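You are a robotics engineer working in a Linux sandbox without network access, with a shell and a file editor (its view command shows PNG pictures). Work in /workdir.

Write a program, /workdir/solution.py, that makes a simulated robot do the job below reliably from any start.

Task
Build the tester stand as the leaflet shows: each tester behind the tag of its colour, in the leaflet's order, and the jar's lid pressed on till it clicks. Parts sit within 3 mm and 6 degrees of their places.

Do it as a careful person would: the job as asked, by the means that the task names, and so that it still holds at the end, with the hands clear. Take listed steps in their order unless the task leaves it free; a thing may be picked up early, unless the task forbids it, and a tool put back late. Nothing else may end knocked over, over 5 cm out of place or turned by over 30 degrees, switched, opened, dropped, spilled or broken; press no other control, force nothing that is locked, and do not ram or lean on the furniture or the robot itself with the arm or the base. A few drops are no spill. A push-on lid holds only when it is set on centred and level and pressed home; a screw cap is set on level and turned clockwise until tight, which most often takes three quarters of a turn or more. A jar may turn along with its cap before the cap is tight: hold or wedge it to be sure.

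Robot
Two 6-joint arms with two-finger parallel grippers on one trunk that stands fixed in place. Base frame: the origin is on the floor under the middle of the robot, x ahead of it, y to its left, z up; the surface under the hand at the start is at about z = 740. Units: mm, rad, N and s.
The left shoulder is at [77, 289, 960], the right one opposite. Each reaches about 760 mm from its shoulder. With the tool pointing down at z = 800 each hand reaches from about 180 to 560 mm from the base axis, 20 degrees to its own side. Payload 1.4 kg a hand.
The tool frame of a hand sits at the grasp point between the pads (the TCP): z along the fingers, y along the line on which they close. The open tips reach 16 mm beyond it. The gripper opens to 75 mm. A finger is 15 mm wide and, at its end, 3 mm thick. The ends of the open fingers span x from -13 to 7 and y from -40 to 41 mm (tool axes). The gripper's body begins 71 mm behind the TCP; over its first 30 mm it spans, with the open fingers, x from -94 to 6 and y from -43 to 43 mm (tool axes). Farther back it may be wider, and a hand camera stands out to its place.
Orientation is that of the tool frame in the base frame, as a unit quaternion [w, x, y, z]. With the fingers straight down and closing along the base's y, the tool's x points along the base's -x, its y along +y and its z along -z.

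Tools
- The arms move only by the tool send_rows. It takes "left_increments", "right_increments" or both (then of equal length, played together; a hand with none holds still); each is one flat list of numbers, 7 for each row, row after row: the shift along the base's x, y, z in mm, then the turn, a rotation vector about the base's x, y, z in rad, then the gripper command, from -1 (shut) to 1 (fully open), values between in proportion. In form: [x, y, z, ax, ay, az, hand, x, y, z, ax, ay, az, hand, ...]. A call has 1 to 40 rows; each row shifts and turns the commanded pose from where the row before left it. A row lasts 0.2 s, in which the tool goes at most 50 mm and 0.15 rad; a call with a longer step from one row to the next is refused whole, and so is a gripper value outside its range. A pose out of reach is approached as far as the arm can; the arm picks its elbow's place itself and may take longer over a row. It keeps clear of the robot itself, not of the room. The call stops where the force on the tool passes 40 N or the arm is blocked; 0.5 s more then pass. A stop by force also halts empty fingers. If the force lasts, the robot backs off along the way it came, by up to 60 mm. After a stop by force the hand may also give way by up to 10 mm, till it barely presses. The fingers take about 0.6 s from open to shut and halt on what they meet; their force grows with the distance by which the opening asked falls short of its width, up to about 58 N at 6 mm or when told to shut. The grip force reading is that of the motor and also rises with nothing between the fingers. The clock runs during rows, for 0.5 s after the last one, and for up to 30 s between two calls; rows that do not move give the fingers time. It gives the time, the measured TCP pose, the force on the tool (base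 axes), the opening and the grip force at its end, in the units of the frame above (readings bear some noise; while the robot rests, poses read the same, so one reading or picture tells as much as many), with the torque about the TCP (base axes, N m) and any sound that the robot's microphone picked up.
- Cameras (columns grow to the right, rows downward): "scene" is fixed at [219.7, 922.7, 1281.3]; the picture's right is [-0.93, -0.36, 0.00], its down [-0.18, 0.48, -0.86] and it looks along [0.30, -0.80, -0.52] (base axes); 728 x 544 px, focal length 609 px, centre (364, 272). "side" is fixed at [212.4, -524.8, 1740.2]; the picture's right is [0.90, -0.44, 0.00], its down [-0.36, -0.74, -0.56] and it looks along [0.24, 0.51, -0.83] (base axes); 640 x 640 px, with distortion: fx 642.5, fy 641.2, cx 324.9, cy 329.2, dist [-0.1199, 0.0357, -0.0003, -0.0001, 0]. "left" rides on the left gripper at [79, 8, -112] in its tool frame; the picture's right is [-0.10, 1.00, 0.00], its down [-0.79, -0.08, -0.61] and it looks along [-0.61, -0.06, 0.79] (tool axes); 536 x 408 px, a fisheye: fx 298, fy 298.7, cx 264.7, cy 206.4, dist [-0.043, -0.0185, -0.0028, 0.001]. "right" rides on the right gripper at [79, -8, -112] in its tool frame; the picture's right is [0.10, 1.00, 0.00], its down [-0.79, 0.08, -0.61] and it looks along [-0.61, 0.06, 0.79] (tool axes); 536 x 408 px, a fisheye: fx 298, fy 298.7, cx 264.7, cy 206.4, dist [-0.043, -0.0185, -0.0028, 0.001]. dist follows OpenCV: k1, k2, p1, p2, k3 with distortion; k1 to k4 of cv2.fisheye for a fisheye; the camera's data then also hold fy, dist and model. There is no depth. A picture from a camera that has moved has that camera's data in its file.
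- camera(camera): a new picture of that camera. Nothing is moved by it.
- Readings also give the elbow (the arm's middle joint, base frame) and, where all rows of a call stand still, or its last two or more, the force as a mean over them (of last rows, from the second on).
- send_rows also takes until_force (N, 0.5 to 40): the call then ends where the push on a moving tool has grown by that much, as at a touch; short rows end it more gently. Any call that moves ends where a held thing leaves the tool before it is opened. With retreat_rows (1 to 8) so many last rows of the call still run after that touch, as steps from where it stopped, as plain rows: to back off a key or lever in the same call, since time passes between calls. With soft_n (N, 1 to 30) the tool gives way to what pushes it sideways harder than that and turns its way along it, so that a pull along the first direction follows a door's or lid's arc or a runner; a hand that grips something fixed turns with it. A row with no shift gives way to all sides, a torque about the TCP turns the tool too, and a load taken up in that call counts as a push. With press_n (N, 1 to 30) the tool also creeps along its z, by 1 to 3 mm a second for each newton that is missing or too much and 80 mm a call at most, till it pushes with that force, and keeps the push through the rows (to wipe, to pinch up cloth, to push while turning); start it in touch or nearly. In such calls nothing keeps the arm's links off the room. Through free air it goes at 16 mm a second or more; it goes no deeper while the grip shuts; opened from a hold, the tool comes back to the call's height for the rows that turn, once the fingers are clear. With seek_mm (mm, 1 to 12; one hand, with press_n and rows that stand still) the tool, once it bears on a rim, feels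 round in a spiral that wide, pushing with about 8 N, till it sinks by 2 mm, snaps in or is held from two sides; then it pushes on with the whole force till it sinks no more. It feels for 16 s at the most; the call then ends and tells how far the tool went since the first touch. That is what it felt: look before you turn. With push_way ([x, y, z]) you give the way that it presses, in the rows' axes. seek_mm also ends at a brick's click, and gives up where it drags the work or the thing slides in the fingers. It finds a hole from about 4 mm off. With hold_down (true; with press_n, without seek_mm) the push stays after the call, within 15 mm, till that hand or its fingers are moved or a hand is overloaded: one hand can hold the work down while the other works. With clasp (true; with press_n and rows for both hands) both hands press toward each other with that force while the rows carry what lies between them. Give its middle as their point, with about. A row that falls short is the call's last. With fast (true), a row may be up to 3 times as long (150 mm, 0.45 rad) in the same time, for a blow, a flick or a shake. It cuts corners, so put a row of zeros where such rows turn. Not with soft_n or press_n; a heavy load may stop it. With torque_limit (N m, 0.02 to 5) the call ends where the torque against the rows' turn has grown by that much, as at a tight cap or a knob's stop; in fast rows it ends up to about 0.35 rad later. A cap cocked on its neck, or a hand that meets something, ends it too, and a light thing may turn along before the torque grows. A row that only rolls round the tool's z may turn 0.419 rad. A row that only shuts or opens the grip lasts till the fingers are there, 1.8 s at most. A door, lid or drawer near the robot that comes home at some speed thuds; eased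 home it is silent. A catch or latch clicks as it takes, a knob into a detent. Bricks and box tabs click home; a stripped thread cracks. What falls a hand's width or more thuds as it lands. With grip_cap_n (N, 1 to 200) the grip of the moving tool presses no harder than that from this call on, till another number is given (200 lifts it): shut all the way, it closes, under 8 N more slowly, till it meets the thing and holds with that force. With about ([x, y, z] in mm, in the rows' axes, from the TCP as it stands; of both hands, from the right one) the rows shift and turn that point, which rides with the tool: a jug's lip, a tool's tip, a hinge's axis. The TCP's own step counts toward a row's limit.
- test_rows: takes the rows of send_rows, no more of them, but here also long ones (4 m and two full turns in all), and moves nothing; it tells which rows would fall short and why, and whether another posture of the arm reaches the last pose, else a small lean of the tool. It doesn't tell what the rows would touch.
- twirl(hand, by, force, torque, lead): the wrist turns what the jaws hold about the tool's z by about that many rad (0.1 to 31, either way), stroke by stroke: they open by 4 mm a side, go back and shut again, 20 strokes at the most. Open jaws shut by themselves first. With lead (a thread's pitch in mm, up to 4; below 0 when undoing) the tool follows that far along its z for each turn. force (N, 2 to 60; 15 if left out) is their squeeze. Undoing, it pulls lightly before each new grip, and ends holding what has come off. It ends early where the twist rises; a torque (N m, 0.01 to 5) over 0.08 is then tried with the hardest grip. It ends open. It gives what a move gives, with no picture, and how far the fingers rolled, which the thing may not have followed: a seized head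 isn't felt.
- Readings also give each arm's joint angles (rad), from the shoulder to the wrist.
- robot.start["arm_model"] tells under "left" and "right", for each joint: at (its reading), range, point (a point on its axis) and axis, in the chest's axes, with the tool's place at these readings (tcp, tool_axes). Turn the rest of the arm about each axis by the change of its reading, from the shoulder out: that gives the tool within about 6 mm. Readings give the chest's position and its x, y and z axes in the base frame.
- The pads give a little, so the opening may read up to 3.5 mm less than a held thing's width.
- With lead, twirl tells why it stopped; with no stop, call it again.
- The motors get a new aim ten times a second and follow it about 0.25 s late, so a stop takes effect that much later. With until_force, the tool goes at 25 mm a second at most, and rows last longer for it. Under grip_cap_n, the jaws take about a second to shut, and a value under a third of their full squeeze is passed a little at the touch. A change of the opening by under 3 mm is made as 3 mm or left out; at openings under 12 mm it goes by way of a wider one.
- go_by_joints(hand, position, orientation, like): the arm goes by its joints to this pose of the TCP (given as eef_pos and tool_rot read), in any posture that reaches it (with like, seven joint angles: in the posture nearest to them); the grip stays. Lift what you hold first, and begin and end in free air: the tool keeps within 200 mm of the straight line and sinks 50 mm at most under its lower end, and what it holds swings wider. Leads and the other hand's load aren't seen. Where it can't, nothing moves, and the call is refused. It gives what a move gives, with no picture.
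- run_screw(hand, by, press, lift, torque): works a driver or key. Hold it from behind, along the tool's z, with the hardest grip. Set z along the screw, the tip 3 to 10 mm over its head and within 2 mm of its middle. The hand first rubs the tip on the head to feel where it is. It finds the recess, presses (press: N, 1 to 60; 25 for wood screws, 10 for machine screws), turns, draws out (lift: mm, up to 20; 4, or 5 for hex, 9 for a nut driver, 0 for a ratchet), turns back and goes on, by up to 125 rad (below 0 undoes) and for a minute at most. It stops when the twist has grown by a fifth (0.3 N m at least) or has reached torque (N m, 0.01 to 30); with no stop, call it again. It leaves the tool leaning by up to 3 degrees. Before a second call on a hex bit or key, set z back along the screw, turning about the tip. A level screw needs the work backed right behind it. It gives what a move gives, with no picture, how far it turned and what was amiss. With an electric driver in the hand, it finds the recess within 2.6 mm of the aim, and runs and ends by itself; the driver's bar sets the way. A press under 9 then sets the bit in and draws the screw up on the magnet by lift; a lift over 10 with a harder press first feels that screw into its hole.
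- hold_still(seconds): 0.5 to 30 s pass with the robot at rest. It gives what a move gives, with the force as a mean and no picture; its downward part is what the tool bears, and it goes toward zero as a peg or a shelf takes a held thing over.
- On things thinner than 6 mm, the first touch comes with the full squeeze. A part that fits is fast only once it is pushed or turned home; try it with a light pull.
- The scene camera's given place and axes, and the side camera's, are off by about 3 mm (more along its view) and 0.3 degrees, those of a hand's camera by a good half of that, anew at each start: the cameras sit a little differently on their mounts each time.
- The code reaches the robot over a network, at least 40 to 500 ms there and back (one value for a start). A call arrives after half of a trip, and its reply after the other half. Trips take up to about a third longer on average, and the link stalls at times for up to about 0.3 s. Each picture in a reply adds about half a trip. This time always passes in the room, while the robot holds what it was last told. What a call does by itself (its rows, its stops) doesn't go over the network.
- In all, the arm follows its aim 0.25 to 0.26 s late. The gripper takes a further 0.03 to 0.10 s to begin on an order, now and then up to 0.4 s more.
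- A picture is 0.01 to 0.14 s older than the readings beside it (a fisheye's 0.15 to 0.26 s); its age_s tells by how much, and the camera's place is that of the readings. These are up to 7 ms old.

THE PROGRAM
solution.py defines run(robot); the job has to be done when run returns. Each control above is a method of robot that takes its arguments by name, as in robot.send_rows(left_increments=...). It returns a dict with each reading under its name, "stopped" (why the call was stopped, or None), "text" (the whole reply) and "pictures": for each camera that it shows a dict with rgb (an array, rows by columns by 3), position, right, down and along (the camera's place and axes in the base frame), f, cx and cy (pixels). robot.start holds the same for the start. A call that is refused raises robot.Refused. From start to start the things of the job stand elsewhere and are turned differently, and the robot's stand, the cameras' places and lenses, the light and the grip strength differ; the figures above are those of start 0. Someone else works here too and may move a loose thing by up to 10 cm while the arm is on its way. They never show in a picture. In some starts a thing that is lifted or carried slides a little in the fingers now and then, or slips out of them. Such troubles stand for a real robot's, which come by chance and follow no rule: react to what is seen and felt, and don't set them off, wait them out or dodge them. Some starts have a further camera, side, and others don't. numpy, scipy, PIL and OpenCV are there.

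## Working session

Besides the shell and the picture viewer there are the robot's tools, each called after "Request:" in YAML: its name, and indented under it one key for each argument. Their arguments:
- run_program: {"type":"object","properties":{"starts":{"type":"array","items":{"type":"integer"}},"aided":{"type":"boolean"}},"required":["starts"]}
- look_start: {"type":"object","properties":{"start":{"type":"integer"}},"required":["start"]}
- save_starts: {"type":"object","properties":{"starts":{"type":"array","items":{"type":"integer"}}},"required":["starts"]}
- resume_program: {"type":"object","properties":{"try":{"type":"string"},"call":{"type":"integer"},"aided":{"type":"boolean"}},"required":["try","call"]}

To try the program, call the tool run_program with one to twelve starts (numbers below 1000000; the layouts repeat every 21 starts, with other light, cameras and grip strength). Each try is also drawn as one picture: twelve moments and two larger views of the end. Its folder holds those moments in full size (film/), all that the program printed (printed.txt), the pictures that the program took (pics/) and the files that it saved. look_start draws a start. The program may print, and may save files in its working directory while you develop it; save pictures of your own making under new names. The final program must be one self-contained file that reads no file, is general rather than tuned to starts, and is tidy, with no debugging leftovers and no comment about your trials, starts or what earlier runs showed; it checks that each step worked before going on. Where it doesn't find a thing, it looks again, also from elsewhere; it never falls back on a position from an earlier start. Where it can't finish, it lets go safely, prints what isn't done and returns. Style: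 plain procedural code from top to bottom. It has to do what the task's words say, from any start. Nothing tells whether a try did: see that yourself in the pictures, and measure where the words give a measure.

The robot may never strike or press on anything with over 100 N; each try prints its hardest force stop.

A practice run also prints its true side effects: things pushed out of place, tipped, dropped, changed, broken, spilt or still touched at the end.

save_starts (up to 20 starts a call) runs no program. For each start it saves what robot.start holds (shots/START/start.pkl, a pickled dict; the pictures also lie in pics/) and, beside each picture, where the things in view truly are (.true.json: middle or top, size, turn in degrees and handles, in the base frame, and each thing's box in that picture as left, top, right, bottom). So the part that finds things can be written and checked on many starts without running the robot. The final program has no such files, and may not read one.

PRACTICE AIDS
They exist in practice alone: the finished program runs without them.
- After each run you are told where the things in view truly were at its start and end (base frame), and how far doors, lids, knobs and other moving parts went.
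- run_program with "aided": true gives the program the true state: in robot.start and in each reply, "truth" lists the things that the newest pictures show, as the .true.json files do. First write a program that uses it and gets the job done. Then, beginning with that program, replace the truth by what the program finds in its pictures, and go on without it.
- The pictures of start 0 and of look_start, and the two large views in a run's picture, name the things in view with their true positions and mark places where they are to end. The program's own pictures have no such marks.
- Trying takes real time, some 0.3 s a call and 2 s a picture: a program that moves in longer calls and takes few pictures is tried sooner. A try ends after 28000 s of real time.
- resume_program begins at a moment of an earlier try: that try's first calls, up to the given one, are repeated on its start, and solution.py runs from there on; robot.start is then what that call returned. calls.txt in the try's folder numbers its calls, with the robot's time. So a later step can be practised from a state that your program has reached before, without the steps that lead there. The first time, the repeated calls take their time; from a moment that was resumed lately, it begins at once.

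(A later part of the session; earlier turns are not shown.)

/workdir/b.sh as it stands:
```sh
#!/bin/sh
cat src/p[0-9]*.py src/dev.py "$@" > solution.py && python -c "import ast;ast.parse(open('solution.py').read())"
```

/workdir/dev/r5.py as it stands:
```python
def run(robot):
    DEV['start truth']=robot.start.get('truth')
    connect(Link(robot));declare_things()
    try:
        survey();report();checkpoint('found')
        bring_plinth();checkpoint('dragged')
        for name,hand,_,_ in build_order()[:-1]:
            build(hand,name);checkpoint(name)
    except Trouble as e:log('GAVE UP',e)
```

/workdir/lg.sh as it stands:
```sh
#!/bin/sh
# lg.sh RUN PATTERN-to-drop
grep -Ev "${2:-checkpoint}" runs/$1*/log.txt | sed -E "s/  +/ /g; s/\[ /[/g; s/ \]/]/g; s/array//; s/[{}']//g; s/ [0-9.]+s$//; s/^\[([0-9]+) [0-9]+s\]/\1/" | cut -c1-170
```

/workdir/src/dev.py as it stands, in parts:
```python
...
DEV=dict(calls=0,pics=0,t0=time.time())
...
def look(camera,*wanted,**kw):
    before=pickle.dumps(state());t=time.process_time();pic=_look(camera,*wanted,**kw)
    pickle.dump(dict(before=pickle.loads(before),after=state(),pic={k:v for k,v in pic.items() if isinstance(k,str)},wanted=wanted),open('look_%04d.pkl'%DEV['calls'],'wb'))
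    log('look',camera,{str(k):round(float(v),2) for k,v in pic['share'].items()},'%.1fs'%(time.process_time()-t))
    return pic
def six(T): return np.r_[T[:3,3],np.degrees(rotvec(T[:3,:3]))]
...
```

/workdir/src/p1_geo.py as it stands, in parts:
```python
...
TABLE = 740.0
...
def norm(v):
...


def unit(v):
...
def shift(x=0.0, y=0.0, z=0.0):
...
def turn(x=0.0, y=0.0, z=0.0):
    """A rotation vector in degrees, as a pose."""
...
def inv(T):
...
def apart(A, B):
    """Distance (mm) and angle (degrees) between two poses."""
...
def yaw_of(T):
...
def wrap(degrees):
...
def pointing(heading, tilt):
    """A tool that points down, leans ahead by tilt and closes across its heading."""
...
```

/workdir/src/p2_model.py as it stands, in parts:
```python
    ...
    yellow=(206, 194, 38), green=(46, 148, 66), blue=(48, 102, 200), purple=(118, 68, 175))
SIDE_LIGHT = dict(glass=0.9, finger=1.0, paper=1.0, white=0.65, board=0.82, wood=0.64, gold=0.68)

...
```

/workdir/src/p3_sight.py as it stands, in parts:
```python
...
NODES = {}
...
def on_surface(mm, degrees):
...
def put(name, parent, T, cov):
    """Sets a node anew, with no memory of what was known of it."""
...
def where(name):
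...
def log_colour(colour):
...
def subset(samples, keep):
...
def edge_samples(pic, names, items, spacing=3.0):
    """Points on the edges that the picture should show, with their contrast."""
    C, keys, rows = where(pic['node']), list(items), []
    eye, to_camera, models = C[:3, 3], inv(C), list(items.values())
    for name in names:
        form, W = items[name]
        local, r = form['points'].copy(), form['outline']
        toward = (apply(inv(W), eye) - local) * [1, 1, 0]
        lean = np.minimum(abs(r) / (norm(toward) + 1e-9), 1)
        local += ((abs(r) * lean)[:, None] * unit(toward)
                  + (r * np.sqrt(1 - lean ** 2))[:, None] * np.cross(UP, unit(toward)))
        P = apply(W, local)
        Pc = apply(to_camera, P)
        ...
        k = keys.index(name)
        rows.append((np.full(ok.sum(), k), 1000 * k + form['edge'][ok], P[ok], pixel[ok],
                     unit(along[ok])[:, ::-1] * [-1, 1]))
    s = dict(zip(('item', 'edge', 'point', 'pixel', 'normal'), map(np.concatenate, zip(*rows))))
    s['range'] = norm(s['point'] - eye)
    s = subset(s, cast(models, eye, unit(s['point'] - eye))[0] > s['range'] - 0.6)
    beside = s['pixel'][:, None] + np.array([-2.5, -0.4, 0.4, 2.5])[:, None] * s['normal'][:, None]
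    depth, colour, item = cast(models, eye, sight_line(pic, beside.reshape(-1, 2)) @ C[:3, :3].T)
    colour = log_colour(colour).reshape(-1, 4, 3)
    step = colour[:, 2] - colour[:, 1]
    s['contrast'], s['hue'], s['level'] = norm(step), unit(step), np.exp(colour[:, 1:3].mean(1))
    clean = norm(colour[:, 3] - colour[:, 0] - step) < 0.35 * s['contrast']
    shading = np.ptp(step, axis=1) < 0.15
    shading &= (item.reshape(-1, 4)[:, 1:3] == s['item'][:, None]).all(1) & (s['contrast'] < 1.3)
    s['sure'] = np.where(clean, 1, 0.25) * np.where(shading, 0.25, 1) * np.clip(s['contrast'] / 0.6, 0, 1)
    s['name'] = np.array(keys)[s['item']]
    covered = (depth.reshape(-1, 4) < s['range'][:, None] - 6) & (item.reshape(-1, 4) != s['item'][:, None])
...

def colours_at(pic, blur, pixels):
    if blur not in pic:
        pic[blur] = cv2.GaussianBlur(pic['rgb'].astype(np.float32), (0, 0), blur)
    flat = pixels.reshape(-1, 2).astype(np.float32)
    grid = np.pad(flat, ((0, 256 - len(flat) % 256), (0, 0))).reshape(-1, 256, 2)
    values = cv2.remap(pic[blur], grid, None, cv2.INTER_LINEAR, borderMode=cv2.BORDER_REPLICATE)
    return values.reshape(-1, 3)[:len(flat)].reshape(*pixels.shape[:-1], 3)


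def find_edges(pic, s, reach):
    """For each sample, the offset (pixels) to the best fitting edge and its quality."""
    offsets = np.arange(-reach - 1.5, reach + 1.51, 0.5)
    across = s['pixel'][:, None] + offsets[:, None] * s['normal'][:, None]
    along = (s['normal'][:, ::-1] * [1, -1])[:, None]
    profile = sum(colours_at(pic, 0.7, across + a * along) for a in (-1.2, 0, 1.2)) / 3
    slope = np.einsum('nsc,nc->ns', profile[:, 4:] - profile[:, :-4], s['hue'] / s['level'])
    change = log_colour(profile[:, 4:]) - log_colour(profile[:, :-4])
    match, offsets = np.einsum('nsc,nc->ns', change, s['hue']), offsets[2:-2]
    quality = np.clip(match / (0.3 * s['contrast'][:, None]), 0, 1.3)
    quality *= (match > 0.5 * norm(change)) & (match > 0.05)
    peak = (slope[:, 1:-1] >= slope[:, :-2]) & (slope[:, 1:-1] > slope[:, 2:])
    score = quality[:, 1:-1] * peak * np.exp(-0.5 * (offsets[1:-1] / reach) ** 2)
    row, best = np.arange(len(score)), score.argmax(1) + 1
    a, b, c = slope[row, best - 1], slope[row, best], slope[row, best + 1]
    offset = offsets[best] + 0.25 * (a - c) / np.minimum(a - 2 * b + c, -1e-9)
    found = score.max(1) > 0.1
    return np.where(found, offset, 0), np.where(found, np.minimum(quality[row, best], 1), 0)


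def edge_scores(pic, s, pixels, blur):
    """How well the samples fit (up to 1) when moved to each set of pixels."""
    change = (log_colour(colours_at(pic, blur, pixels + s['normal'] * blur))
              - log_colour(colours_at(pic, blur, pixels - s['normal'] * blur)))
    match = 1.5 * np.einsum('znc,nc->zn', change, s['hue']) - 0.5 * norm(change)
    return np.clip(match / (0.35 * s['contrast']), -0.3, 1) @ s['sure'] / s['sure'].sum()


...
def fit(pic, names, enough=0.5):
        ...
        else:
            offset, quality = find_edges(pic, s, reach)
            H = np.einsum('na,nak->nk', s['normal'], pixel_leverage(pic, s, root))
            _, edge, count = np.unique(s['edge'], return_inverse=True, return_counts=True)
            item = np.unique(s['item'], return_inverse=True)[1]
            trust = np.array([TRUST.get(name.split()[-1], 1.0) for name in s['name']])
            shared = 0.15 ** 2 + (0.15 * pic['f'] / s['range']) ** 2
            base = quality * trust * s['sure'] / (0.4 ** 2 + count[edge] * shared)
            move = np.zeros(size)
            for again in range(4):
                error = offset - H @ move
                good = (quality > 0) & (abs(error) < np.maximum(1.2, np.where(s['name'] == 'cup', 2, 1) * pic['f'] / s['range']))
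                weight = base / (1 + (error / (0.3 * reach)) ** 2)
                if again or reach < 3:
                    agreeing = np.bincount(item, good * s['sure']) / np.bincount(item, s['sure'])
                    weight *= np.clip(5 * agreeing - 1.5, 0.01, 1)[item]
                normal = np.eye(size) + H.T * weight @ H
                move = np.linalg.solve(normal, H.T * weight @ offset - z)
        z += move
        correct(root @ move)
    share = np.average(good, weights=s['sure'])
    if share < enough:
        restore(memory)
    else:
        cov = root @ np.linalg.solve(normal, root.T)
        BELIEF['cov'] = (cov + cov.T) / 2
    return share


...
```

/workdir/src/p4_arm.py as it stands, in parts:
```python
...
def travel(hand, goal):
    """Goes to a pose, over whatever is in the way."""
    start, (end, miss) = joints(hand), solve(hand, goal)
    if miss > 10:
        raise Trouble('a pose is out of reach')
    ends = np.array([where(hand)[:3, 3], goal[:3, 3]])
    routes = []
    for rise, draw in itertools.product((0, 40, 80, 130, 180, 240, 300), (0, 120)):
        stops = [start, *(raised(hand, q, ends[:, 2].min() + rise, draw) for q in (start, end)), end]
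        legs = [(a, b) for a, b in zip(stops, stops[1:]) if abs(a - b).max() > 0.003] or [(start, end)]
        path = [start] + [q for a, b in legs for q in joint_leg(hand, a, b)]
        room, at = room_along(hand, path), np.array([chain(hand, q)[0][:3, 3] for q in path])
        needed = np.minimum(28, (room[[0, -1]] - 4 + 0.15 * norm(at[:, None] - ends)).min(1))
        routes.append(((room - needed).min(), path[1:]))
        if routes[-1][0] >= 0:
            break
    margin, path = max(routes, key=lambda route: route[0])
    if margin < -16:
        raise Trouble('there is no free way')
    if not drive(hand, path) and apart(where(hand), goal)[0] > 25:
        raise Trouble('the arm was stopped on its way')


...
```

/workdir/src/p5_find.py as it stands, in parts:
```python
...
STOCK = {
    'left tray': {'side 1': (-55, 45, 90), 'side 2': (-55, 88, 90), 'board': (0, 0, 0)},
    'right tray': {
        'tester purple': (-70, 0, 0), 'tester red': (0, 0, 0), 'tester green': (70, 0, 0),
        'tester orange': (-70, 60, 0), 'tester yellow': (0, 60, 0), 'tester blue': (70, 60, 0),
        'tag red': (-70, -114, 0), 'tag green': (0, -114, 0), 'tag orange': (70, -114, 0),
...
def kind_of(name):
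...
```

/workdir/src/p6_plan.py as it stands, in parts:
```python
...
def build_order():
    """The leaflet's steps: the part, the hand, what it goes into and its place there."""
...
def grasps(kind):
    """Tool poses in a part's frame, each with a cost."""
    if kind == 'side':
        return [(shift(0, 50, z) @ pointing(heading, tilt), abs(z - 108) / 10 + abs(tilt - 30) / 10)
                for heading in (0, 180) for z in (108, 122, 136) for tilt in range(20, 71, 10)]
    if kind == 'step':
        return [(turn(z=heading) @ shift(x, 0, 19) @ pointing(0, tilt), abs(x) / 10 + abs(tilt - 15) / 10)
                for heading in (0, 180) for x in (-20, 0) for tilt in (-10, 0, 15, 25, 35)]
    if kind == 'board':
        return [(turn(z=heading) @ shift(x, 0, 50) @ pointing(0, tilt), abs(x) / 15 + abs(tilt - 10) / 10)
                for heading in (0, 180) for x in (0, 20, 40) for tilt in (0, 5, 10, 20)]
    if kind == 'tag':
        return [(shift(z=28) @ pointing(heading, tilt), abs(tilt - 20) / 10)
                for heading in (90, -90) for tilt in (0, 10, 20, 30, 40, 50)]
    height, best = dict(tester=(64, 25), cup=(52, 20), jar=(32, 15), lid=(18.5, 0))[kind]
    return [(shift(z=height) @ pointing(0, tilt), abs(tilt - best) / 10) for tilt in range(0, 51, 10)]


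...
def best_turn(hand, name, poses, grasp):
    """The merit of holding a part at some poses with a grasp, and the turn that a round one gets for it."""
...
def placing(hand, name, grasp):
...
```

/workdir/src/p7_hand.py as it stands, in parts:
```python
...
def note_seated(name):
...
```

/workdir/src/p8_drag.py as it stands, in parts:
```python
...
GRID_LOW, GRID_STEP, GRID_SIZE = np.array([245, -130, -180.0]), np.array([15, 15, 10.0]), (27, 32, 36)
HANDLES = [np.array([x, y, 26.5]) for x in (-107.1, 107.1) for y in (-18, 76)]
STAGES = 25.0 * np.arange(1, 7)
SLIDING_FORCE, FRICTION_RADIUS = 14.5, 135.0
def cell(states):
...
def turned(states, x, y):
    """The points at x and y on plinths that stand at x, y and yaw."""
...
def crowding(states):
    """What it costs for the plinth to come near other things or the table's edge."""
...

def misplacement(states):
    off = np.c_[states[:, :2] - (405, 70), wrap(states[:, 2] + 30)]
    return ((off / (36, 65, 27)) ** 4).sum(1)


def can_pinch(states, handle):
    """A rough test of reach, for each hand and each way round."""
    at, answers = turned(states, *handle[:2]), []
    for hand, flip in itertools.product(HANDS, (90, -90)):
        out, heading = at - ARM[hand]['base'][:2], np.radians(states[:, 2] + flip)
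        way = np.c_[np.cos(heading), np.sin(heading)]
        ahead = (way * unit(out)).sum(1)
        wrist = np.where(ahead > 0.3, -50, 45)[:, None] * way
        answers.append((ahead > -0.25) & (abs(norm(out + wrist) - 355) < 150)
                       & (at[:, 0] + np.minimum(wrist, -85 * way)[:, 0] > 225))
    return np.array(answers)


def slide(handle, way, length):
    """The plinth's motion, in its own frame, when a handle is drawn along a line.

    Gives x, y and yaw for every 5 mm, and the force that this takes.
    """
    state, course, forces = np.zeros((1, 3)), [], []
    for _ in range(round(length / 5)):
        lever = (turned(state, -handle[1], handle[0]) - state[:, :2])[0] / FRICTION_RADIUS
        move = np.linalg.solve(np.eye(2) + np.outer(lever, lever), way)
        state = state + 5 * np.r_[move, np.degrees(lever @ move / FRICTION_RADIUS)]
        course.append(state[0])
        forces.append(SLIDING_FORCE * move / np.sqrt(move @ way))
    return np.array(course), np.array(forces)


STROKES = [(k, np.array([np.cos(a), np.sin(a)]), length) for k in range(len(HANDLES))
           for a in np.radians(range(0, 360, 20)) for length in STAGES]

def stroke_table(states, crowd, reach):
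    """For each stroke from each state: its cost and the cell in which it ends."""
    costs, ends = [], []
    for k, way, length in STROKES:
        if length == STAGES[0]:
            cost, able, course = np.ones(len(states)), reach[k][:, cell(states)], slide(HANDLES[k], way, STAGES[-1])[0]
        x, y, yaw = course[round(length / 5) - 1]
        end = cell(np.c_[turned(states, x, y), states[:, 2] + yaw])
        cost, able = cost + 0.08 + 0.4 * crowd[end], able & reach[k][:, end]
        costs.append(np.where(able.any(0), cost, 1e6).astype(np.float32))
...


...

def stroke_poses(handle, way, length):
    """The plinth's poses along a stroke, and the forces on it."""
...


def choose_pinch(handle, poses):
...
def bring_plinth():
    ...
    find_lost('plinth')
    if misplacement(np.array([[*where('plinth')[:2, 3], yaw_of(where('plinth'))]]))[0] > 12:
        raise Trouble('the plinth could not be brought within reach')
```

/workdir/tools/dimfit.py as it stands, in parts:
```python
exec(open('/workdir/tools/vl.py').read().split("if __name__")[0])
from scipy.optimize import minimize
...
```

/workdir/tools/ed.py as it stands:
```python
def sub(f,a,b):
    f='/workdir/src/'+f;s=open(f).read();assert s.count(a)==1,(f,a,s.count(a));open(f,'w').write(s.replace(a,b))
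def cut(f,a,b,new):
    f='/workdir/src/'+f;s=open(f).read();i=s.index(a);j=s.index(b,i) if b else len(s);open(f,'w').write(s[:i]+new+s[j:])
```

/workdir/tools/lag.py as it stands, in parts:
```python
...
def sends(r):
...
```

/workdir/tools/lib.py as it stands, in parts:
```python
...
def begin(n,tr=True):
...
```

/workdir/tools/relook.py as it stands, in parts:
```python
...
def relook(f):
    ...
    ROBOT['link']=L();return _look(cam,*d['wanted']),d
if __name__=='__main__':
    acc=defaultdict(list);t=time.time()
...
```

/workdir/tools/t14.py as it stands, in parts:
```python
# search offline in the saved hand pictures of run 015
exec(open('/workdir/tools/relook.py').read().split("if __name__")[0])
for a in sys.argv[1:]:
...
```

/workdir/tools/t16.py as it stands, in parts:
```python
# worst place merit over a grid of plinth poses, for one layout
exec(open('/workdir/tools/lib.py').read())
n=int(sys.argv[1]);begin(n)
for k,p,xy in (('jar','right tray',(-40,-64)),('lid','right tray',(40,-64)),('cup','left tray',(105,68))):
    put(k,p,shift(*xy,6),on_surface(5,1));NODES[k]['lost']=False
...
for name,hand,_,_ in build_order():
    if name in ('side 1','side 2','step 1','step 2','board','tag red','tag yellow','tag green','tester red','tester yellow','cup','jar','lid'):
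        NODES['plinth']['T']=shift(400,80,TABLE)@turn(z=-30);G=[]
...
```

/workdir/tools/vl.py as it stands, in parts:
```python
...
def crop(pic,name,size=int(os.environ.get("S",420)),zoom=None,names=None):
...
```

```bash
cd /workdir && cat > /tmp/e9.py <<'E'
exec(open('/workdir/tools/ed.py').read())
sub('p6_plan.py',"shift(x, 0, 50) @ pointing(0, tilt), abs(x) / 15","shift(x, 0, 42) @ pointing(0, tilt), abs(x) / 15")
sub('p6_plan.py',"for x in (0, 20, 40) for tilt in (0, 5, 10, 20)]","for x in (0, 20, 40) for tilt in (0, 4, 8, 13, 20)]")
sub('p6_plan.py',"for tilt in range(0, 51, 10)]","for tilt in (0, 10, 20, 25, 30, 40, 50)]")
E
python /tmp/e9.py; cat > tools/t17.py <<'E'
exec(open('/workdir/tools/lib.py').read())
for n in map(int,sys.argv[1:]):
  begin(n)
  for k,p,xy in (('jar','right tray',(-40,-64)),('lid','right tray',(40,-64)),('cup','left tray',(105,68))):
    put(k,p,shift(*xy,6),on_surface(5,1));NODES[k]['lost']=False
  y0=np.clip(where('left tray')[1,3]-335,30,140);x0=402-(y0-80)/8;res={}
  P=[(-46+a,x0+x,y0+y) for a,x,y in ((0,0,0),(8,0,0),(-8,0,0),(0,14,0),(0,-14,0),(0,0,22),(0,0,-22))]
  for name,hand,_,_ in build_order():
    if name in ('side 1','side 2','step 1','step 2','board','tag red','tag yellow','tag green','tester red','tester yellow','cup','jar','lid'):
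        NODES['plinth']['T']=shift(x0,y0,TABLE)@turn(z=-46);G=[]
        for g,c in grasps(kind_of(name)):
            m=max(best_turn(hand,name,[where(name)@shift(z=10)@turn(x=l)@shift(z=-10)],g)[0] for l in ((0,3) if name=='board' else (0,)))
            if m>0:G.append((m,g))
        G.sort(key=lambda g:-g[0])
        for a,x,y in P:
            NODES['plinth']['T']=shift(x,y,TABLE)@turn(z=a);b=-99
            for m,g in G:
                if b<min(m,3):b=max(b,placing(hand,name,g)[0])
            if b<2:res.setdefault((a,x,y),[]).append('%s%d'%(name[:2]+name.split()[-1][0]*(' ' in name),b))
    note_seated(name)
  print(n,int(x0),int(y0),'crowd %.1f'%crowding(np.array([[x0,y0,-46]]))[0],' | '.join(' '.join(res.get(p,['ok'])) for p in P),flush=True)
E
python tools/t17.py 0 2 4 6 8 10 12 14 16 18 20 > /tmp/a & python tools/t17.py 1 3 5 7 9 11 13 15 17 19 > /tmp/b; wait; sort -n /tmp/a /tmp/b
```

```text
0 404 58 crowd 0.1 ok | ok | ok | ok | cu-1 | ok | ok
1 405 55 crowd 23.1 ok | ok | ok | ok | cu-1 | ok | ok
2 394 140 crowd 8.0 ok | ok | ok | ok | ok | ok | ok
3 397 114 crowd 1.9 ok | ok | ok | ok | ok | ok | ok
4 401 88 crowd 0.0 ok | ok | ok | ok | cu1 | ok | ok
5 404 63 crowd 2.7 ok | ok | ok | ok | ok | ok | ok
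6 398 112 crowd 0.0 ok | ok | ok | ok | cu0 | ok | ok
7 408 30 crowd 1.0 ok | ok | ok | ok | ok | ok | ok
8 401 82 crowd 9.2 ok | ok | ok | ok | cu1 | ok | ok
9 405 53 crowd 0.2 ok | ok | ok | ok | ok | ok | ok
10 400 90 crowd 1.5 ok | ok | ok | ok | cu-1 | ok | ok
11 401 88 crowd 3.1 ok | ok | ok | ok | cu1 | ok | ok
12 397 117 crowd 0.2 ok | ok | ok | ok | ok | ok | ok
13 408 30 crowd 0.1 ok | cu1 | ok | ok | cu0 | ok | cu1
14 405 50 crowd 9.0 ok | ok | ok | ok | ok | ok | ok
15 399 101 crowd 4.8 ok | ok | ok | ok | cu-1 | ok | ok
16 407 38 crowd 0.0 ok | ok | ok | ok | ok | ok | ok
17 405 55 crowd 4.8 ok | ok | ok | ok | ok | ok | ok
18 395 136 crowd 0.0 bo1 | ok | bo-1 | bo-14 | cu1 | ok | bo-3
19 399 104 crowd 2.2 ok | ok | ok | ok | ok | ok | ok
20 408 30 crowd 0.1 ok | ok | ok | ok | ok | ok | ok
```

```bash
cd /workdir && cat > /tmp/e10.py <<'E'
exec(open('/workdir/tools/ed.py').read())
cut('p8_drag.py','def misplacement(','def can_pinch','''def misplacement(states):
    """What it costs for the plinth to be off the spot between the trays where both hands reach it."""
    y = np.clip(np.mean([where(tray)[1, 3] for tray in STOCK]) - 10, 30, 145)
    off = np.c_[states[:, :2] - (412 - y / 9, y), wrap(states[:, 2] + 45)]
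    return ((off / (17, 35, 11)) ** 4).sum(1)


def plinth_state():
    return np.array([[*where('plinth')[:2, 3], yaw_of(where('plinth'))]])


''')
sub('p8_drag.py',"STAGES = 25.0 * np.arange(1, 7)","STAGES = (10, 25, 50, 75, 100, 125, 150)")
cut('p8_drag.py','def stroke_table(','def stroke_poses','''def stroke_ends(states):
    """For each stroke, its handle and the states in which it ends."""
    for k, way, length in STROKES:
        if length == STAGES[0]:
            course = slide(HANDLES[k], way, STAGES[-1])[0]
        x, y, yaw = course[length // 5 - 1]
        yield k, length, np.c_[turned(states, x, y), states[:, 2] + yaw]


def stroke_table(states, crowd, reach):
    """For each stroke from each state: its cost and the cell in which it ends."""
    costs, ends = [], []
    for k, length, end in stroke_ends(states):
        if length == STAGES[0]:
            cost, able = np.ones(len(states)), reach[k][:, cell(states)]
        end = cell(end)
        cost, able = cost + 0.08 + 0.4 * crowd[end], able & reach[k][:, end]
        costs.append(np.where(able.any(0), cost, 1e6).astype(np.float32))
        ends.append(end.astype(np.int32))
    return np.array(costs), np.array(ends)


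def plan_strokes():
    """The strokes that are worth making from where the plinth stands, best first."""
    grid = GRID_LOW + GRID_STEP * np.indices(GRID_SIZE).reshape(3, -1).T
    crowd, reach = crowding(grid), [can_pinch(grid, handle) for handle in HANDLES]
    costs, ends = stroke_table(grid, crowd, reach)
    value = (misplacement(grid) + crowd).astype(np.float32)
    for _ in range(14):
        onward = (costs + value[ends]).min(0)
        value = np.minimum(value, onward)
    costs, ends = stroke_table(plinth_state(), crowd, reach)
    states = np.vstack([plinth_state()] + [end for _, _, end in stroke_ends(plinth_state())])
    staying = misplacement(states) + crowding(states)
    total = costs[:, 0] + np.minimum(onward[ends[:, 0]], staying[1:])
    worth = min(staying[0] - 0.5, total.min() + 10)
    return [STROKES[k] for k in np.argsort(total) if total[k] < worth]


''')
sub('p8_drag.py',"if misplacement(np.array([[*where('plinth')[:2, 3], yaw_of(where('plinth'))]]))[0] > 12:","if misplacement(plinth_state())[0] > 100:")
sub('p8_drag.py',"range(round(length / 5))","range(length // 5)")
E
python /tmp/e10.py; cat > tools/t10.py <<'E'
exec(open('/workdir/tools/lib.py').read())
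rng=np.random.default_rng(1)
for n in map(int,sys.argv[1:]):
    begin(n);o=[];t=time.time();room=0
    for _ in range(16):
        for k,way,length in plan_strokes():
            poses,forces=stroke_poses(HANDLES[k],way,length);w,hand,g=choose_pinch(HANDLES[k],poses)
            if w>1:
                c=crowding(np.array([[*W[:2,3],yaw_of(W)] for W in poses])).max();room=max(room,c)
                NODES['plinth']['T']=poses[-1]@shift(*rng.normal(0,2.5,2))@turn(z=rng.normal(0,1));o.append(hand[0]+str(length));break
        else:break
    s=plinth_state();print(n,' '.join(o),s[0].round(),'mis %.1f room end %d least %d'%(misplacement(s)[0],48-26*crowding(s)[0]**(1/3),48-26*room**(1/3)),'%.0fs'%(time.time()-t),flush=True)
E
python tools/t10.py 0 2 4 6 8 10 12 14 16 18 20 > /tmp/a & python tools/t10.py 1 3 5 7 9 11 13 15 17 19 > /tmp/b; wait; sort -n /tmp/a /tmp/b
```

```text
0 l10 l100 l100 l125 l100 [396.  52. -38.] mis 0.3 room end 34 least 26 16s
1 l100 l75 l100 [394. 119. -34.] mis 1.3 room end 26 least 27 11s
2 l125 l150 l75 l125 l100 l10 l50 l25 [382. 164. -57.] mis 1.9 room end 37 least 31 23s
3 l75 l125 l100 l100 [397. 136. -40.] mis 0.0 room end 40 least 30 13s
4 l150 l125 l125 l50 r10 l50 [418. 100. -38.] mis 0.9 room end 45 least 26 18s
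5 r10 l150 l100 l10 l150 [398.  76. -52.] mis 0.1 room end 24 least 22 15s
6 l125 l50 l150 l75 [408. 108. -43.] mis 0.0 room end 48 least 44 12s
7 r100 l50 r125 l125 l150 l100 l125 [410.  26. -34.] mis 1.1 room end 34 least 21 21s
8 r75 l150 l100 l125 l150 l75 [405. 117. -35.] mis 0.8 room end 32 least 20 19s
9 l100 r50 [395.  47. -42.] mis 0.2 room end 44 least 28 7s
10 l100 l100 [392. 100. -36.] mis 0.5 room end 32 least 31 8s
11 l75 l150 [408. 102. -53.] mis 0.4 room end 24 least 23 7s
12 l100 [398. 141. -46.] mis 0.2 room end 42 least 38 5s
13 l125 l50 r150 r125 l100 l10 l150 [404.  37. -52.] mis 0.2 room end 26 least 26 21s
14 l125 l50 l125 l10 l75 r10 r125 l50 r10 r10 l50 l10 l10 l100 [418.  77. -47.] mis 0.4 room end 10 least 12 39s
15 l150 l50 [392. 128. -53.] mis 0.3 room end 28 least 28 8s
16 r125 r50 l150 r150 r100 l50 l150 [398.  53. -55.] mis 0.8 room end 34 least 36 21s
17 l125 l25 [394.  92. -34.] mis 1.2 room end 46 least 24 8s
18 l150 l150 l150 l150 [412. 143. -51.] mis 0.7 room end 48 least 25 13s
19 l150 l150 l150 l150 l150 [398. 124. -40.] mis 0.0 room end 31 least 25 16s
20 r150 l100 [405.  23. -36.] mis 0.5 room end 44 least 40 8s
```

```bash
cd /workdir && sed -i 's/(17, 35, 11)/(15, 35, 11)/' src/p8_drag.py && ./b.sh dev/r5.py
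```

```text
(no output)
```

Request:
run_program:
  starts: [10]
  aided: true

```text
start 10: the program ran to its end; ended at 683 s after 423 calls; force stops 0; side effects: none; picture: runs/017_start10/film.png
truly, at the start (base frame, mm): pink stone plinth middle [485.0, 118.0, 750.0], turned -2.0 degrees; stepped side middle [621.0, 481.0, 825.0], turned 2.0 degrees; stepped side middle [664.0, 483.0, 825.0], turned 2.0 degrees; wooden step middle [441.0, 419.0, 754.0], turned -88.0 degrees; wooden step middle [516.0, 422.0, 754.0], turned -88.0 degrees; name board middle [578.0, 425.0, 778.0], turned -88.0 degrees; red scent tag middle [469.0, -136.0, 763.0], turned -91.0 degrees; red tester middle [582.0, -208.0, 784.0], turned -91.0 degrees; orange scent tag middle [467.0, -276.0, 763.0], turned -91.0 degrees; orange tester middle [643.0, -139.0, 784.0], turned -91.0 degrees; yellow scent tag middle [429.0, -135.0, 763.0], turned -91.0 degrees; yellow tester middle [642.0, -209.0, 784.0], turned -91.0 degrees; green scent tag middle [468.0, -206.0, 763.0], turned -91.0 degrees; green tester middle [581.0, -278.0, 784.0], turned -91.0 degrees; blue scent tag middle [427.0, -275.0, 763.0], turned -91.0 degrees; blue tester middle [641.0, -279.0, 784.0], turned -91.0 degrees
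truly, at the end (base frame, mm): pink stone plinth middle [415.0, 127.0, 750.0], turned -28.0 degrees; stepped side middle [513.0, 107.0, 825.0], turned -28.0 degrees; stepped side middle [345.0, 197.0, 825.0], turned -28.0 degrees; wooden step middle [436.0, 166.0, 832.0], turned -28.0 degrees; wooden step middle [412.0, 121.0, 798.0], turned -28.0 degrees; name board middle [578.0, 425.0, 778.0], turned -88.0 degrees; red scent tag middle [469.0, -136.0, 763.0], turned -91.0 degrees; red tester middle [582.0, -208.0, 784.0], turned -91.0 degrees; orange scent tag middle [467.0, -276.0, 763.0], turned -91.0 degrees; orange tester middle [643.0, -139.0, 784.0], turned -91.0 degrees; yellow scent tag middle [429.0, -135.0, 763.0], turned -91.0 degrees; yellow tester middle [642.0, -209.0, 784.0], turned -91.0 degrees; green scent tag middle [468.0, -206.0, 763.0], turned -91.0 degrees; green tester middle [581.0, -278.0, 784.0], turned -91.0 degrees; blue scent tag middle [427.0, -275.0, 763.0], turned -91.0 degrees; blue tester middle [641.0, -279.0, 784.0], turned -91.0 degrees
```

```bash
cd /workdir; ./lg.sh 017 "checkpoint|guess|look|watch" | head -70
```

```text
19 FOUND pl 1/0 | le 2/0 | ri 2/0 | st 2/0 | st 2/0 | cup l [77, 65] | jar r [-41, -64] | lid r [57, -54]
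19 STROKE left 0 100 [484.78 116.1 -2.33] [411.12 156.99 -16.33]
29 shut [-0.15 -0.29 -0.15 0.03 -0.02 0.28] 15.5
34 STROKE left 3 50 [410.57 156.68 -16.4] [416.38 131.58 -26.99]
43 shut [0.73 0.07 -2.66 0.19 0.14 0.02] 15.5
48 STROKE right 0 10 [423.53 122.34 -28.89] [413.88 124.56 -28.52]
59 shut [0.45 -1.16 -1.41 -0.03 0.33 0.23] 15.5
64 STROKE right 0 10 [422.5 122.83 -28.71] [412.85 125.02 -28.33]
71 shut [-0.79 1.46 -1.12 -0.24 -0. 0.01] 15.5
76 STROKE right 0 10 [421.84 122.68 -28.73] [412.19 124.86 -28.36]
85 shut [3.02 1.41 -0.01 -0.19 0.68 0.] 15.5
90 STROKE right 0 10 [421.29 122.38 -28.78] [411.64 124.58 -28.41]
99 shut [0.07 1.48 0.53 -0.35 0.02 0.11] 15.5
104 STROKE right 0 10 [421.29 122. -28.76] [411.64 124.19 -28.39]
114 shut [-1.92 0.76 -1.32 -0.19 -0.16 0.1] 15.5
119 STROKE right 0 10 [421.14 122.1 -28.77] [411.49 124.3 -28.4]
129 shut [-1.05 0.56 -1.49 -0.42 -0.11 0.07] 15.5
134 STROKE right 0 10 [421.02 121.82 -28.76] [411.37 124.01 -28.39]
143 shut [2.04 1.36 -0.46 -0.13 0.33 0.05] 15.5
148 STROKE right 0 10 [420.22 121.84 -28.92] [410.57 124.05 -28.54]
157 shut [-0.77 1.33 -2.16 -0.22 -0.2 -0.04] 15.5
162 STROKE right 0 10 [420.3 121.73 -28.85] [410.65 123.94 -28.48]
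172 shut [-2.82 1.35 -2.92 -0.47 -0.41 0.14] 15.4
177 STROKE right 0 10 [420.25 121.91 -28.88] [410.61 124.12 -28.5]
186 shut [1.04 1.25 -0.55 -0.21 0.27 0.03] 15.5
191 STROKE right 0 10 [420.13 121.81 -28.85] [410.48 124.01 -28.48]
200 shut [-0.38 1.8 -1.48 -0.19 0.17 -0.1] 15.5
205 STROKE right 0 10 [419.94 121.72 -28.88] [410.29 123.93 -28.51]
212 shut [-0.12 1.65 -0.55 -0.14 -0.23 -0.02] 15.5
217 STROKE right 0 10 [419.82 121.81 -28.89] [410.17 124.03 -28.52]
226 shut [0.53 0.43 0.32 -0.24 0.2 0.05] 15.5
231 STROKE right 0 10 [419.85 121.69 -28.89] [410.2 123.9 -28.52]
241 shut [1.23 0.72 0.16 -0.28 0.31 -0.04] 15.5
246 STROKE right 0 10 [419.64 121.72 -28.77] [409.99 123.92 -28.4]
256 shut [-2.02 0.44 -1.31 -0.24 -0.39 0.26] 15.5
261 STROKE right 0 10 [419.54 121.86 -28.76] [409.88 124.05 -28.39]
270 shut [0.41 1.11 -0.26 -0.19 0.22 0.16] 15.5
276 STROKE right 0 10 [419.57 121.89 -28.76] [409.92 124.08 -28.39]
285 shut [-2.22 1.65 -3.54 -0.45 -0.4 -0.] 15.4
290 STROKE right 0 10 [419.23 121.89 -28.77] [409.58 124.09 -28.39]
299 shut [-0.59 0.77 -1.1 -0.08 -0.15 0.08] 15.5
304 PICK side 1 [8.8 9.8 9.89] [0. 50. 108.] 40.0
309 TROUBLE the side 1 is not where it was
311 PICK side 1 [7.79 8.79 9.89] [0. 50. 108.] 40.0
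320 shut [-0.18 0.99 -3.11 0.02 -0.22 0.09] 19.2
328 SLID side 1 0.74 [-0.93 0.08 -0.21 -0.54 2.32 -0.29]
331 aimed [-1.46 -1.11 -1.26 -0.13 0.25 -0.23]
332 pressed [14.63 13.65 11.66 1.36 -2.65 0.9] 13.2
333 wiggled [13.82 2. 10.3 0.17 -2.44 0.44] 10.6
341 aimed [0.48 0.84 0.84 0.25 -0.13 -0.13]
342 pressed [-0.32 -0.86 -0.72 -0.13 0.49 -0.3] -0.5
344 relaxed [0.1 -1.03 -0. -0.31 0.19 -0.3]
348 DONE side 1 [-0.09 0.08 -0.2 -0.07 0.06 -0.16] lean 0.1 (([0.04, -0.12, 0. , 0.]), 0)
348 PICK side 2 [7.4 9.4 9.83] [0. 50. 108.] 50.0
356 shut [-1.03 1.09 -1.53 0.09 -0.06 -0.07] 19.2
365 aimed [0.14 0.06 -0.22 -0.02 0.04 0.05]
366 pressed [-0.54 0.15 -1.08 0.14 0.36 -0.12] -0.9
368 relaxed [0.41 0.28 -0.4 -0.1 -0.07 0.08]
372 DONE side 2 [-0.22 0.48 -0.05 0.16 0.09 0.02] lean 0.1 (([0.33, 0.94, 0. , 0.]), 0)
372 PICK step 1 [5.69 5.69 9.98] [0. 0. 19.] 15.0
382 shut [0.61 0.65 -1.77 -0.04 -0.09 0.2] 47.3
392 aimed [0.03 -1.15 -0.05 0.18 0.02 -0.25]
393 pressed [-0.17 0.06 6.34 -0.18 -0.02 0.05] 6.5
394 wiggled [-0.05 -1.47 -0.41 -0.07 0.01 -0.05] -0.4
396 relaxed [0.23 0.03 0.13 -0.16 -0.13 0.05]
400 DONE step 1 [0.37 0.1 -0.22 -0.06 -0.01 -0.05] lean 0.1 (([0.17, 0.29, 0. , -0.]), 0)
400 PICK step 2 [-0.31 -0.31 9.91] [0. 0. 19.] 15.0
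407 shut [1.08 0.17 -2.56 0.21 -0.01 0.16] 47.2
416 aimed [-0.75 -1.75 -0.08 0.12 0.17 -0.11]
417 pressed [0.23 0.9 -0.28 -0.21 0.23 -0.03] 0.2
```

```bash
cd /workdir && ./lg.sh 017 "checkpoint|guess|look|watch" | tail -n +71; ./lg.sh 017 | awk '$1>=304 && $1<=333' | cut -c1-130;  ./lg.sh 017 | awk '$1>=421'; python - <<'E'
import pickle
f=open('/workdir/runs/017_start10/sends.pkl','rb');import numpy as np;np.set_printoptions(precision=3,suppress=True,linewidth=200)
while 1:
    try:d=pickle.load(f)
    except EOFError:break
    if d['call'] in(30,44,60,72,332):print(d['call'],d['hand'],d['by'],'q0',d['q0'],'\n  cmd-q0',d['cmd'][len(d['cmd'])//2]-d['q0'],d['cmd'][-1]-d['q0'],'\n  moved',d['q1']-d['q0'],d['force'],len(d['cmd']))
E
```

```text
419 relaxed [0.02 -0.36 0.42 -0.11 0.16 0.13]
423 DONE step 2 [-0.11 0.75 0.35 -0.34 0.13 0.09] lean 0.0 (([0.23, 1.29, 0. , -0.]), 0)
423 PICK board [-1.27 3.83 9.66] [0. 0. 42.] 4.0
423 TROUBLE a pose is out of reach
423 PICK board [-1.27 3.83 9.66] [0. 0. 42.] 4.0
423 TROUBLE a pose is out of reach
423 PICK board [-1.27 3.83 9.66] [0. 0. 42.] 4.0
423 TROUBLE a pose is out of reach
423 PICK board [-1.27 3.83 9.66] [0. 0. 42.] 4.0
423 TROUBLE a pose is out of reach
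423 PICK board [-1.27 3.83 9.66] [0. 0. 42.] 4.0
423 TROUBLE a pose is out of reach
423 PICK board [-1.27 3.83 9.66] [0. 0. 42.] 4.0
423 TROUBLE a pose is out of reach
423 GAVE UP a pose is out of reach
304 look right left tray: 0.96, plinth: 0.97
304 PICK side 1 [8.8 9.8 9.89] [0. 50. 108.] 40.0
306 look left left tray: 0.89, side 1: 0.86
309 look left left tray: 0.83, side 1: 0.4
309 TROUBLE the side 1 is not where it was
310 look scene left tray: 0.8, plinth: 0.9, right tray: 0.95
310 guess side 1 [633. 474. 0.] 0.77 78 103
310 guess side 1 [715. 497. 50.] -1.0 3 27
310 guess side 1 [736. 447. 50.] -1.0 0 37
310 guess side 1 [729. 475. 50.] -1.0 2 12
310 guess side 1 [715. 454. 50.] -1.0 1 33
310 guess side 1 [694. 405. 155.] 0.19 29 99
310 guess side 1 [597. 556. 53.] 0.49 79 50
311 look side right tray: 0.73, left tray: 0.82, plinth: 0.88
311 guess side 1 [634. 474. -0.] 0.82 51 63
311 guess side 1 [646. 510. 176.] 0.59 33 35
311 guess side 1 [635. 477. -0.] 0.86 46 59
311 guess side 1 [652. 595. 170.] -1.0 13 35
311 guess side 1 [616. 356. 163.] 0.32 82 82
311 guess side 1 [647. 490. 154.] 0.42 40 44
311 guess side 1 [657. 409. 162.] 0.55 25 59
311 PICK side 1 [7.79 8.79 9.89] [0. 50. 108.] 40.0
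313 look left left tray: 0.81, side 1: 0.58
315 look left left tray: 0.84, side 1: 0.69
320 shut [-0.18 0.99 -3.11 0.02 -0.22 0.09] 19.2
321 watch right 0.6 [456.86 13.83 888.69 -70.81 119.06 29.33]
325 look left right tray: 0.79, plinth: 0.98, left tray: 0.94, side 1: 0.88
327 look right plinth: 0.97, left tray: 0.87, side 1: 0.48
328 look left right tray: 0.92, plinth: 0.75, left tray: 0.97, side 1: 0.52
328 SLID side 1 0.74 [-0.93 0.08 -0.21 -0.54 2.32 -0.29]
331 aimed [-1.46 -1.11 -1.26 -0.13 0.25 -0.23]
332 pressed [14.63 13.65 11.66 1.36 -2.65 0.9] 13.2
333 wiggled [13.82 2. 10.3 0.17 -2.44 0.44] 10.6
422 look right plinth: 0.77, left tray: 0.93, right tray: 0.99, step 2: 0.85
423 look left plinth: 0.96, right tray: 0.88, left tray: 0.78, step 2: 0.94
423 DONE step 2 [-0.11 0.75 0.35 -0.34 0.13 0.09] lean 0.0 (([0.23, 1.29, 0. , -0.]), 0)
423 PICK board [-1.27 3.83 9.66] [0. 0. 42.] 4.0
423 TROUBLE a pose is out of reach
423 PICK board [-1.27 3.83 9.66] [0. 0. 42.] 4.0
423 TROUBLE a pose is out of reach
423 PICK board [-1.27 3.83 9.66] [0. 0. 42.] 4.0
423 TROUBLE a pose is out of reach
423 PICK board [-1.27 3.83 9.66] [0. 0. 42.] 4.0
423 TROUBLE a pose is out of reach
423 PICK board [-1.27 3.83 9.66] [0. 0. 42.] 4.0
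423 TROUBLE a pose is out of reach
423 PICK board [-1.27 3.83 9.66] [0. 0. 42.] 4.0
423 TROUBLE a pose is out of reach
423 GAVE UP a pose is out of reach
30 left drag q0 [ 0.636  0.759  1.675  0.763  1.587 -0.989] 
  cmd-q0 [-0.01  -0.171  0.418  0.161 -0.033 -0.113] [-0.018 -0.321  0.55  -0.247 -0.001 -0.267] 
  moved [-0.011 -0.299  0.547 -0.232  0.001 -0.249] [0.2, 0.3, -0.7] 16
44 left drag q0 [ 0.296  1.09   1.026  1.082  1.59  -1.572] 
  cmd-q0 [ 0.113  0.056 -0.137 -0.078 -0.143 -0.097] [ 0.088  0.116 -0.206  0.105  0.    -0.112] 
  moved [ 0.096  0.11  -0.218  0.091 -0.003 -0.111] [-1.4, -1.4, -0.2] 11
60 right drag q0 [1.087 1.125 0.908 0.793 1.562 0.005] 
  cmd-q0 [ 0.111 -0.031  0.067  0.063 -0.217  0.079] [ 0.021 -0.04   0.052 -0.033  0.014  0.018] 
  moved [ 0.009 -0.025  0.048 -0.043  0.012  0.006] [3.4, 3.0, -3.3] 7
72 right drag q0 [1.088 1.124 0.911 0.786 1.558 0.003] 
  cmd-q0 [ 0.112 -0.031  0.065  0.063 -0.217  0.079] [ 0.021 -0.041  0.05  -0.033  0.014  0.018] 
  moved [ 0.009 -0.017  0.035 -0.031  0.016  0.008] [-1.2, -4.4, -0.2] 7
332 left play q0 [ 0.254  0.63   1.523  0.426  1.398 -0.173] 
  cmd-q0 [-0.021  0.038 -0.021 -0.082  0.031 -0.033] [ 0.014 -0.04   0.251 -0.273  0.049 -0.023] 
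  moved [-0.004 -0.075  0.223 -0.315  0.041 -0.014] [1.6, 2.6, 6.5] 20
```

```bash
cd /workdir && S=350 python tools/vl.py 017 309 325 327 328
```

```text
(no output)
```

View /workdir/viz/v.png

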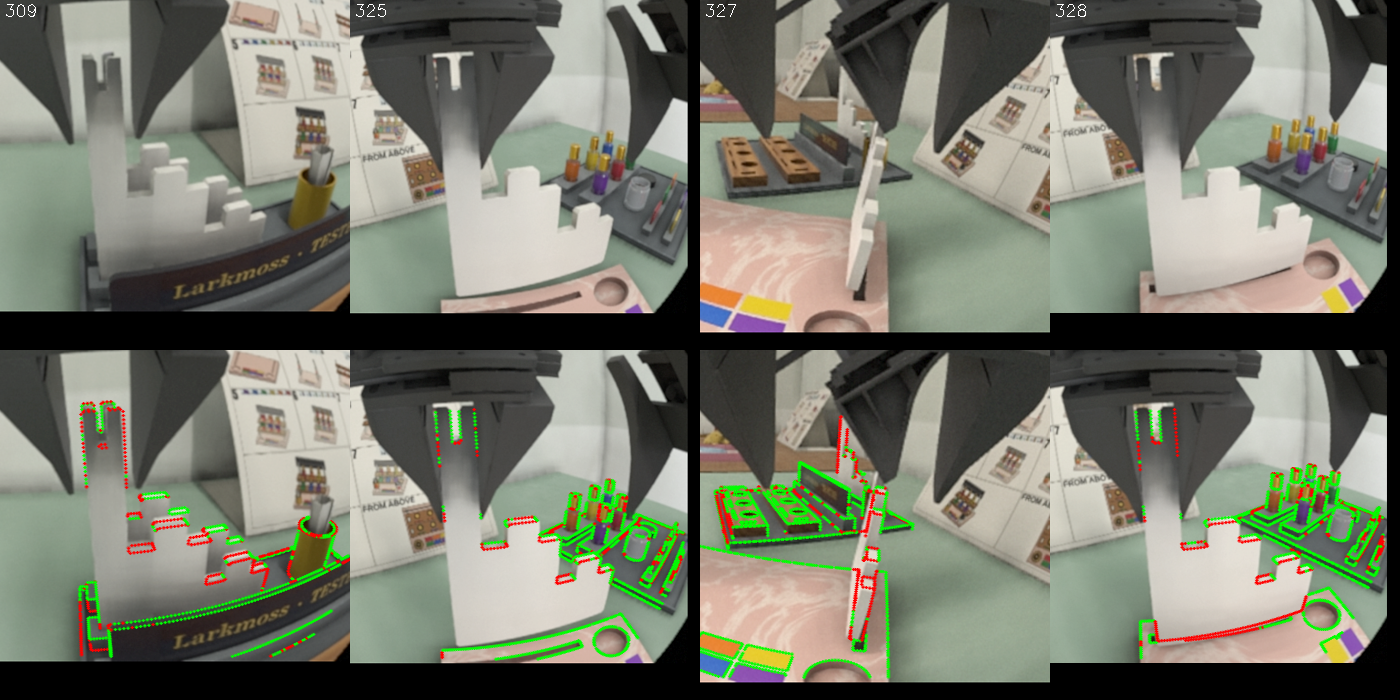

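```bash
cd /workdir && python tools/relook.py 017:3 014:3; cat > /tmp/e11.py <<'E'
exec(open('/workdir/tools/ed.py').read())
cut('p3_sight.py',"    colour = log_colour(colour).reshape","def colours_at",'''    depth, colour, item = depth.reshape(-1, 4), log_colour(colour).reshape(-1, 4, 3), item.reshape(-1, 4)
    step, own = colour[:, 2] - colour[:, 1], item == s['item'][:, None]
    outline = (abs(depth[:, 1] - depth[:, 2]) > 5) | (item[:, 1] != item[:, 2])
    s['faint'] = outline & (norm(step) < 0.6)
    s['contrast'] = np.where(s['faint'], 0.6, norm(step))
    s['hue'], s['level'] = unit(step), np.exp(colour[:, 1:3].mean(1))
    clean = norm(colour[:, 3] - colour[:, 0] - step) < 0.35 * s['contrast']
    s['shading'] = (np.ptp(step, axis=1) < 0.15) & own[:, 1:3].all(1) & (s['contrast'] < 1.3) & ~s['faint']
    s['sure'] = (np.where(clean, 1, 0.25) * np.where(s['shading'], 0.25, 1) * np.where(s['faint'], 0.6, 1)
                 * np.clip(s['contrast'] / 0.6, 0, 1))
    s['name'] = np.array(keys)[s['item']]
    covered = ((depth < s['range'][:, None] - 6) & ~own).any(1)
    return subset(s, (s['contrast'] > 0.22) & ~covered)


''')
sub('p3_sight.py','''    """Points on the edges that the picture should show, with their contrast."""''','''    """Points on the edges that the picture should show, with their contrast.

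    Along a faint outline the light decides which side is the brighter one.
    """''')
cut('p3_sight.py',"    slope = np.einsum('nsc,nc->ns', profile","    quality = np.clip",'''    rise = (profile[:, 4:] - profile[:, :-4]) / s['level'][:, None]
    change, offsets = log_colour(profile[:, 4:]) - log_colour(profile[:, :-4]), offsets[2:-2]
    slope, match = (np.where(s['faint'][:, None], norm(v), np.einsum('nsc,nc->ns', v, s['hue'])) for v in (rise, change))
''')
sub('p3_sight.py',"(match > 0.05)","(match > 0.05 + 0.05 * s['faint'][:, None])")
sub('p3_sight.py',"match = 1.5 * np.einsum('znc,nc->zn', change, s['hue']) - 0.5 * norm(change)","size = norm(change)\n    match = np.where(s['faint'], np.minimum(size - 0.05, 0.17), 1.5 * np.einsum('znc,nc->zn', change, s['hue']) - 0.5 * size)")
sub('p3_sight.py',"    share = np.average(good, weights=s['sure'])\n","    share = np.average(good, weights=telling)\n")
sub('p3_sight.py',"            move = np.zeros(size)\n            for again","            telling = s['sure'] * np.where((s['faint'] | s['shading']) & (quality == 0), 0.4, 1)\n            move = np.zeros(size)\n            for again")
sub('p3_sight.py',"np.bincount(item, good * s['sure']) / np.bincount(item, s['sure'])","np.bincount(item, good * telling) / np.bincount(item, telling)")
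sub('p2_model.py',"white=0.65","white=0.75")
sub('dev.py',"wanted=wanted),open","wanted=wanted,truth=DEV.get('truth')),open")
# drag
sub('p8_drag.py',"(10, 25, 50, 75, 100, 125, 150)","(25, 50, 75, 100, 125, 150)")
sub('p4_arm.py',"    if miss > 10:\n","    if miss > 30:\n")
sub('p4_arm.py',"apart(where(hand), goal)[0] > 25:","apart(where(hand), goal)[0] > 40:")
E
python /tmp/e11.py;  python tools/relook.py 017:3 014:3; cat > tools/vr.py <<'E'
# vr.py RUN call[:name[:zoom]] : like vl.py, after fitting again with the present code
exec(open('/workdir/tools/vl.py').read().split("if __name__")[0]);exec(open('/workdir/tools/relook.py').read().split("if __name__")[0].split('\n',2)[2])
ims=[]
for a in sys.argv[2:]:
    a=a.split(':');pic,d=relook(glob.glob(f'/workdir/runs/{sys.argv[1]}*/look_{int(a[0]):04d}.pkl')[0]);name=(a[1] if len(a)>1 and a[1] else d['wanted'][0]).replace('_',' ')
    print(a[0],{k:round(float(v),2) for k,v in pic['share'].items()},six(inv(d['before']['nodes'][name]['T'])@NODES[name]['T']))
    im=crop(pic,name,zoom=float(a[2]) if len(a)>2 else None);cv2.putText(im,a[0],(4,16),0,.55,(255,255,255));ims.append(im)
cv2.imwrite('/workdir/viz/v.png',np.hstack(ims))
E
S=350 python tools/vr.py 017 309 325 327 328
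```

```text
right n20 0.66/0.80 | left n45 0.64/0.84 | plinth n47 0.77/0.88 | side n6 0.69/0.76 | step n5 0.68/0.83 | board n3 0.67/0.81 | tag n13 0.53/0.70 22s
right n20 0.69/0.80 | left n46 0.64/0.83 | plinth n47 0.79/0.90 | side n6 0.81/0.87 | step n5 0.68/0.83 | board n3 0.70/0.83 | tag n13 0.54/0.77 22s
309 {'left tray': 0.85, 'side 1': 0.68} [-0.02 -0.01  0.01 -0.01 -0.01  0.02]
325 {'right tray': 0.8, 'plinth': 0.99, 'left tray': 0.94, 'side 1': 0.68} [-1.21 -0.89  0.65 -0.58  1.04  0.87]
327 {'plinth': 0.97, 'left tray': 0.93, 'side 1': 0.62} [ 0.08 -0.04 -0.07 -0.    0.08 -0.14]
328 {'right tray': 0.9, 'plinth': 0.75, 'left tray': 0.96, 'side 1': 0.7} [-0.59  0.32  0.27  0.13  0.17  0.13]
```

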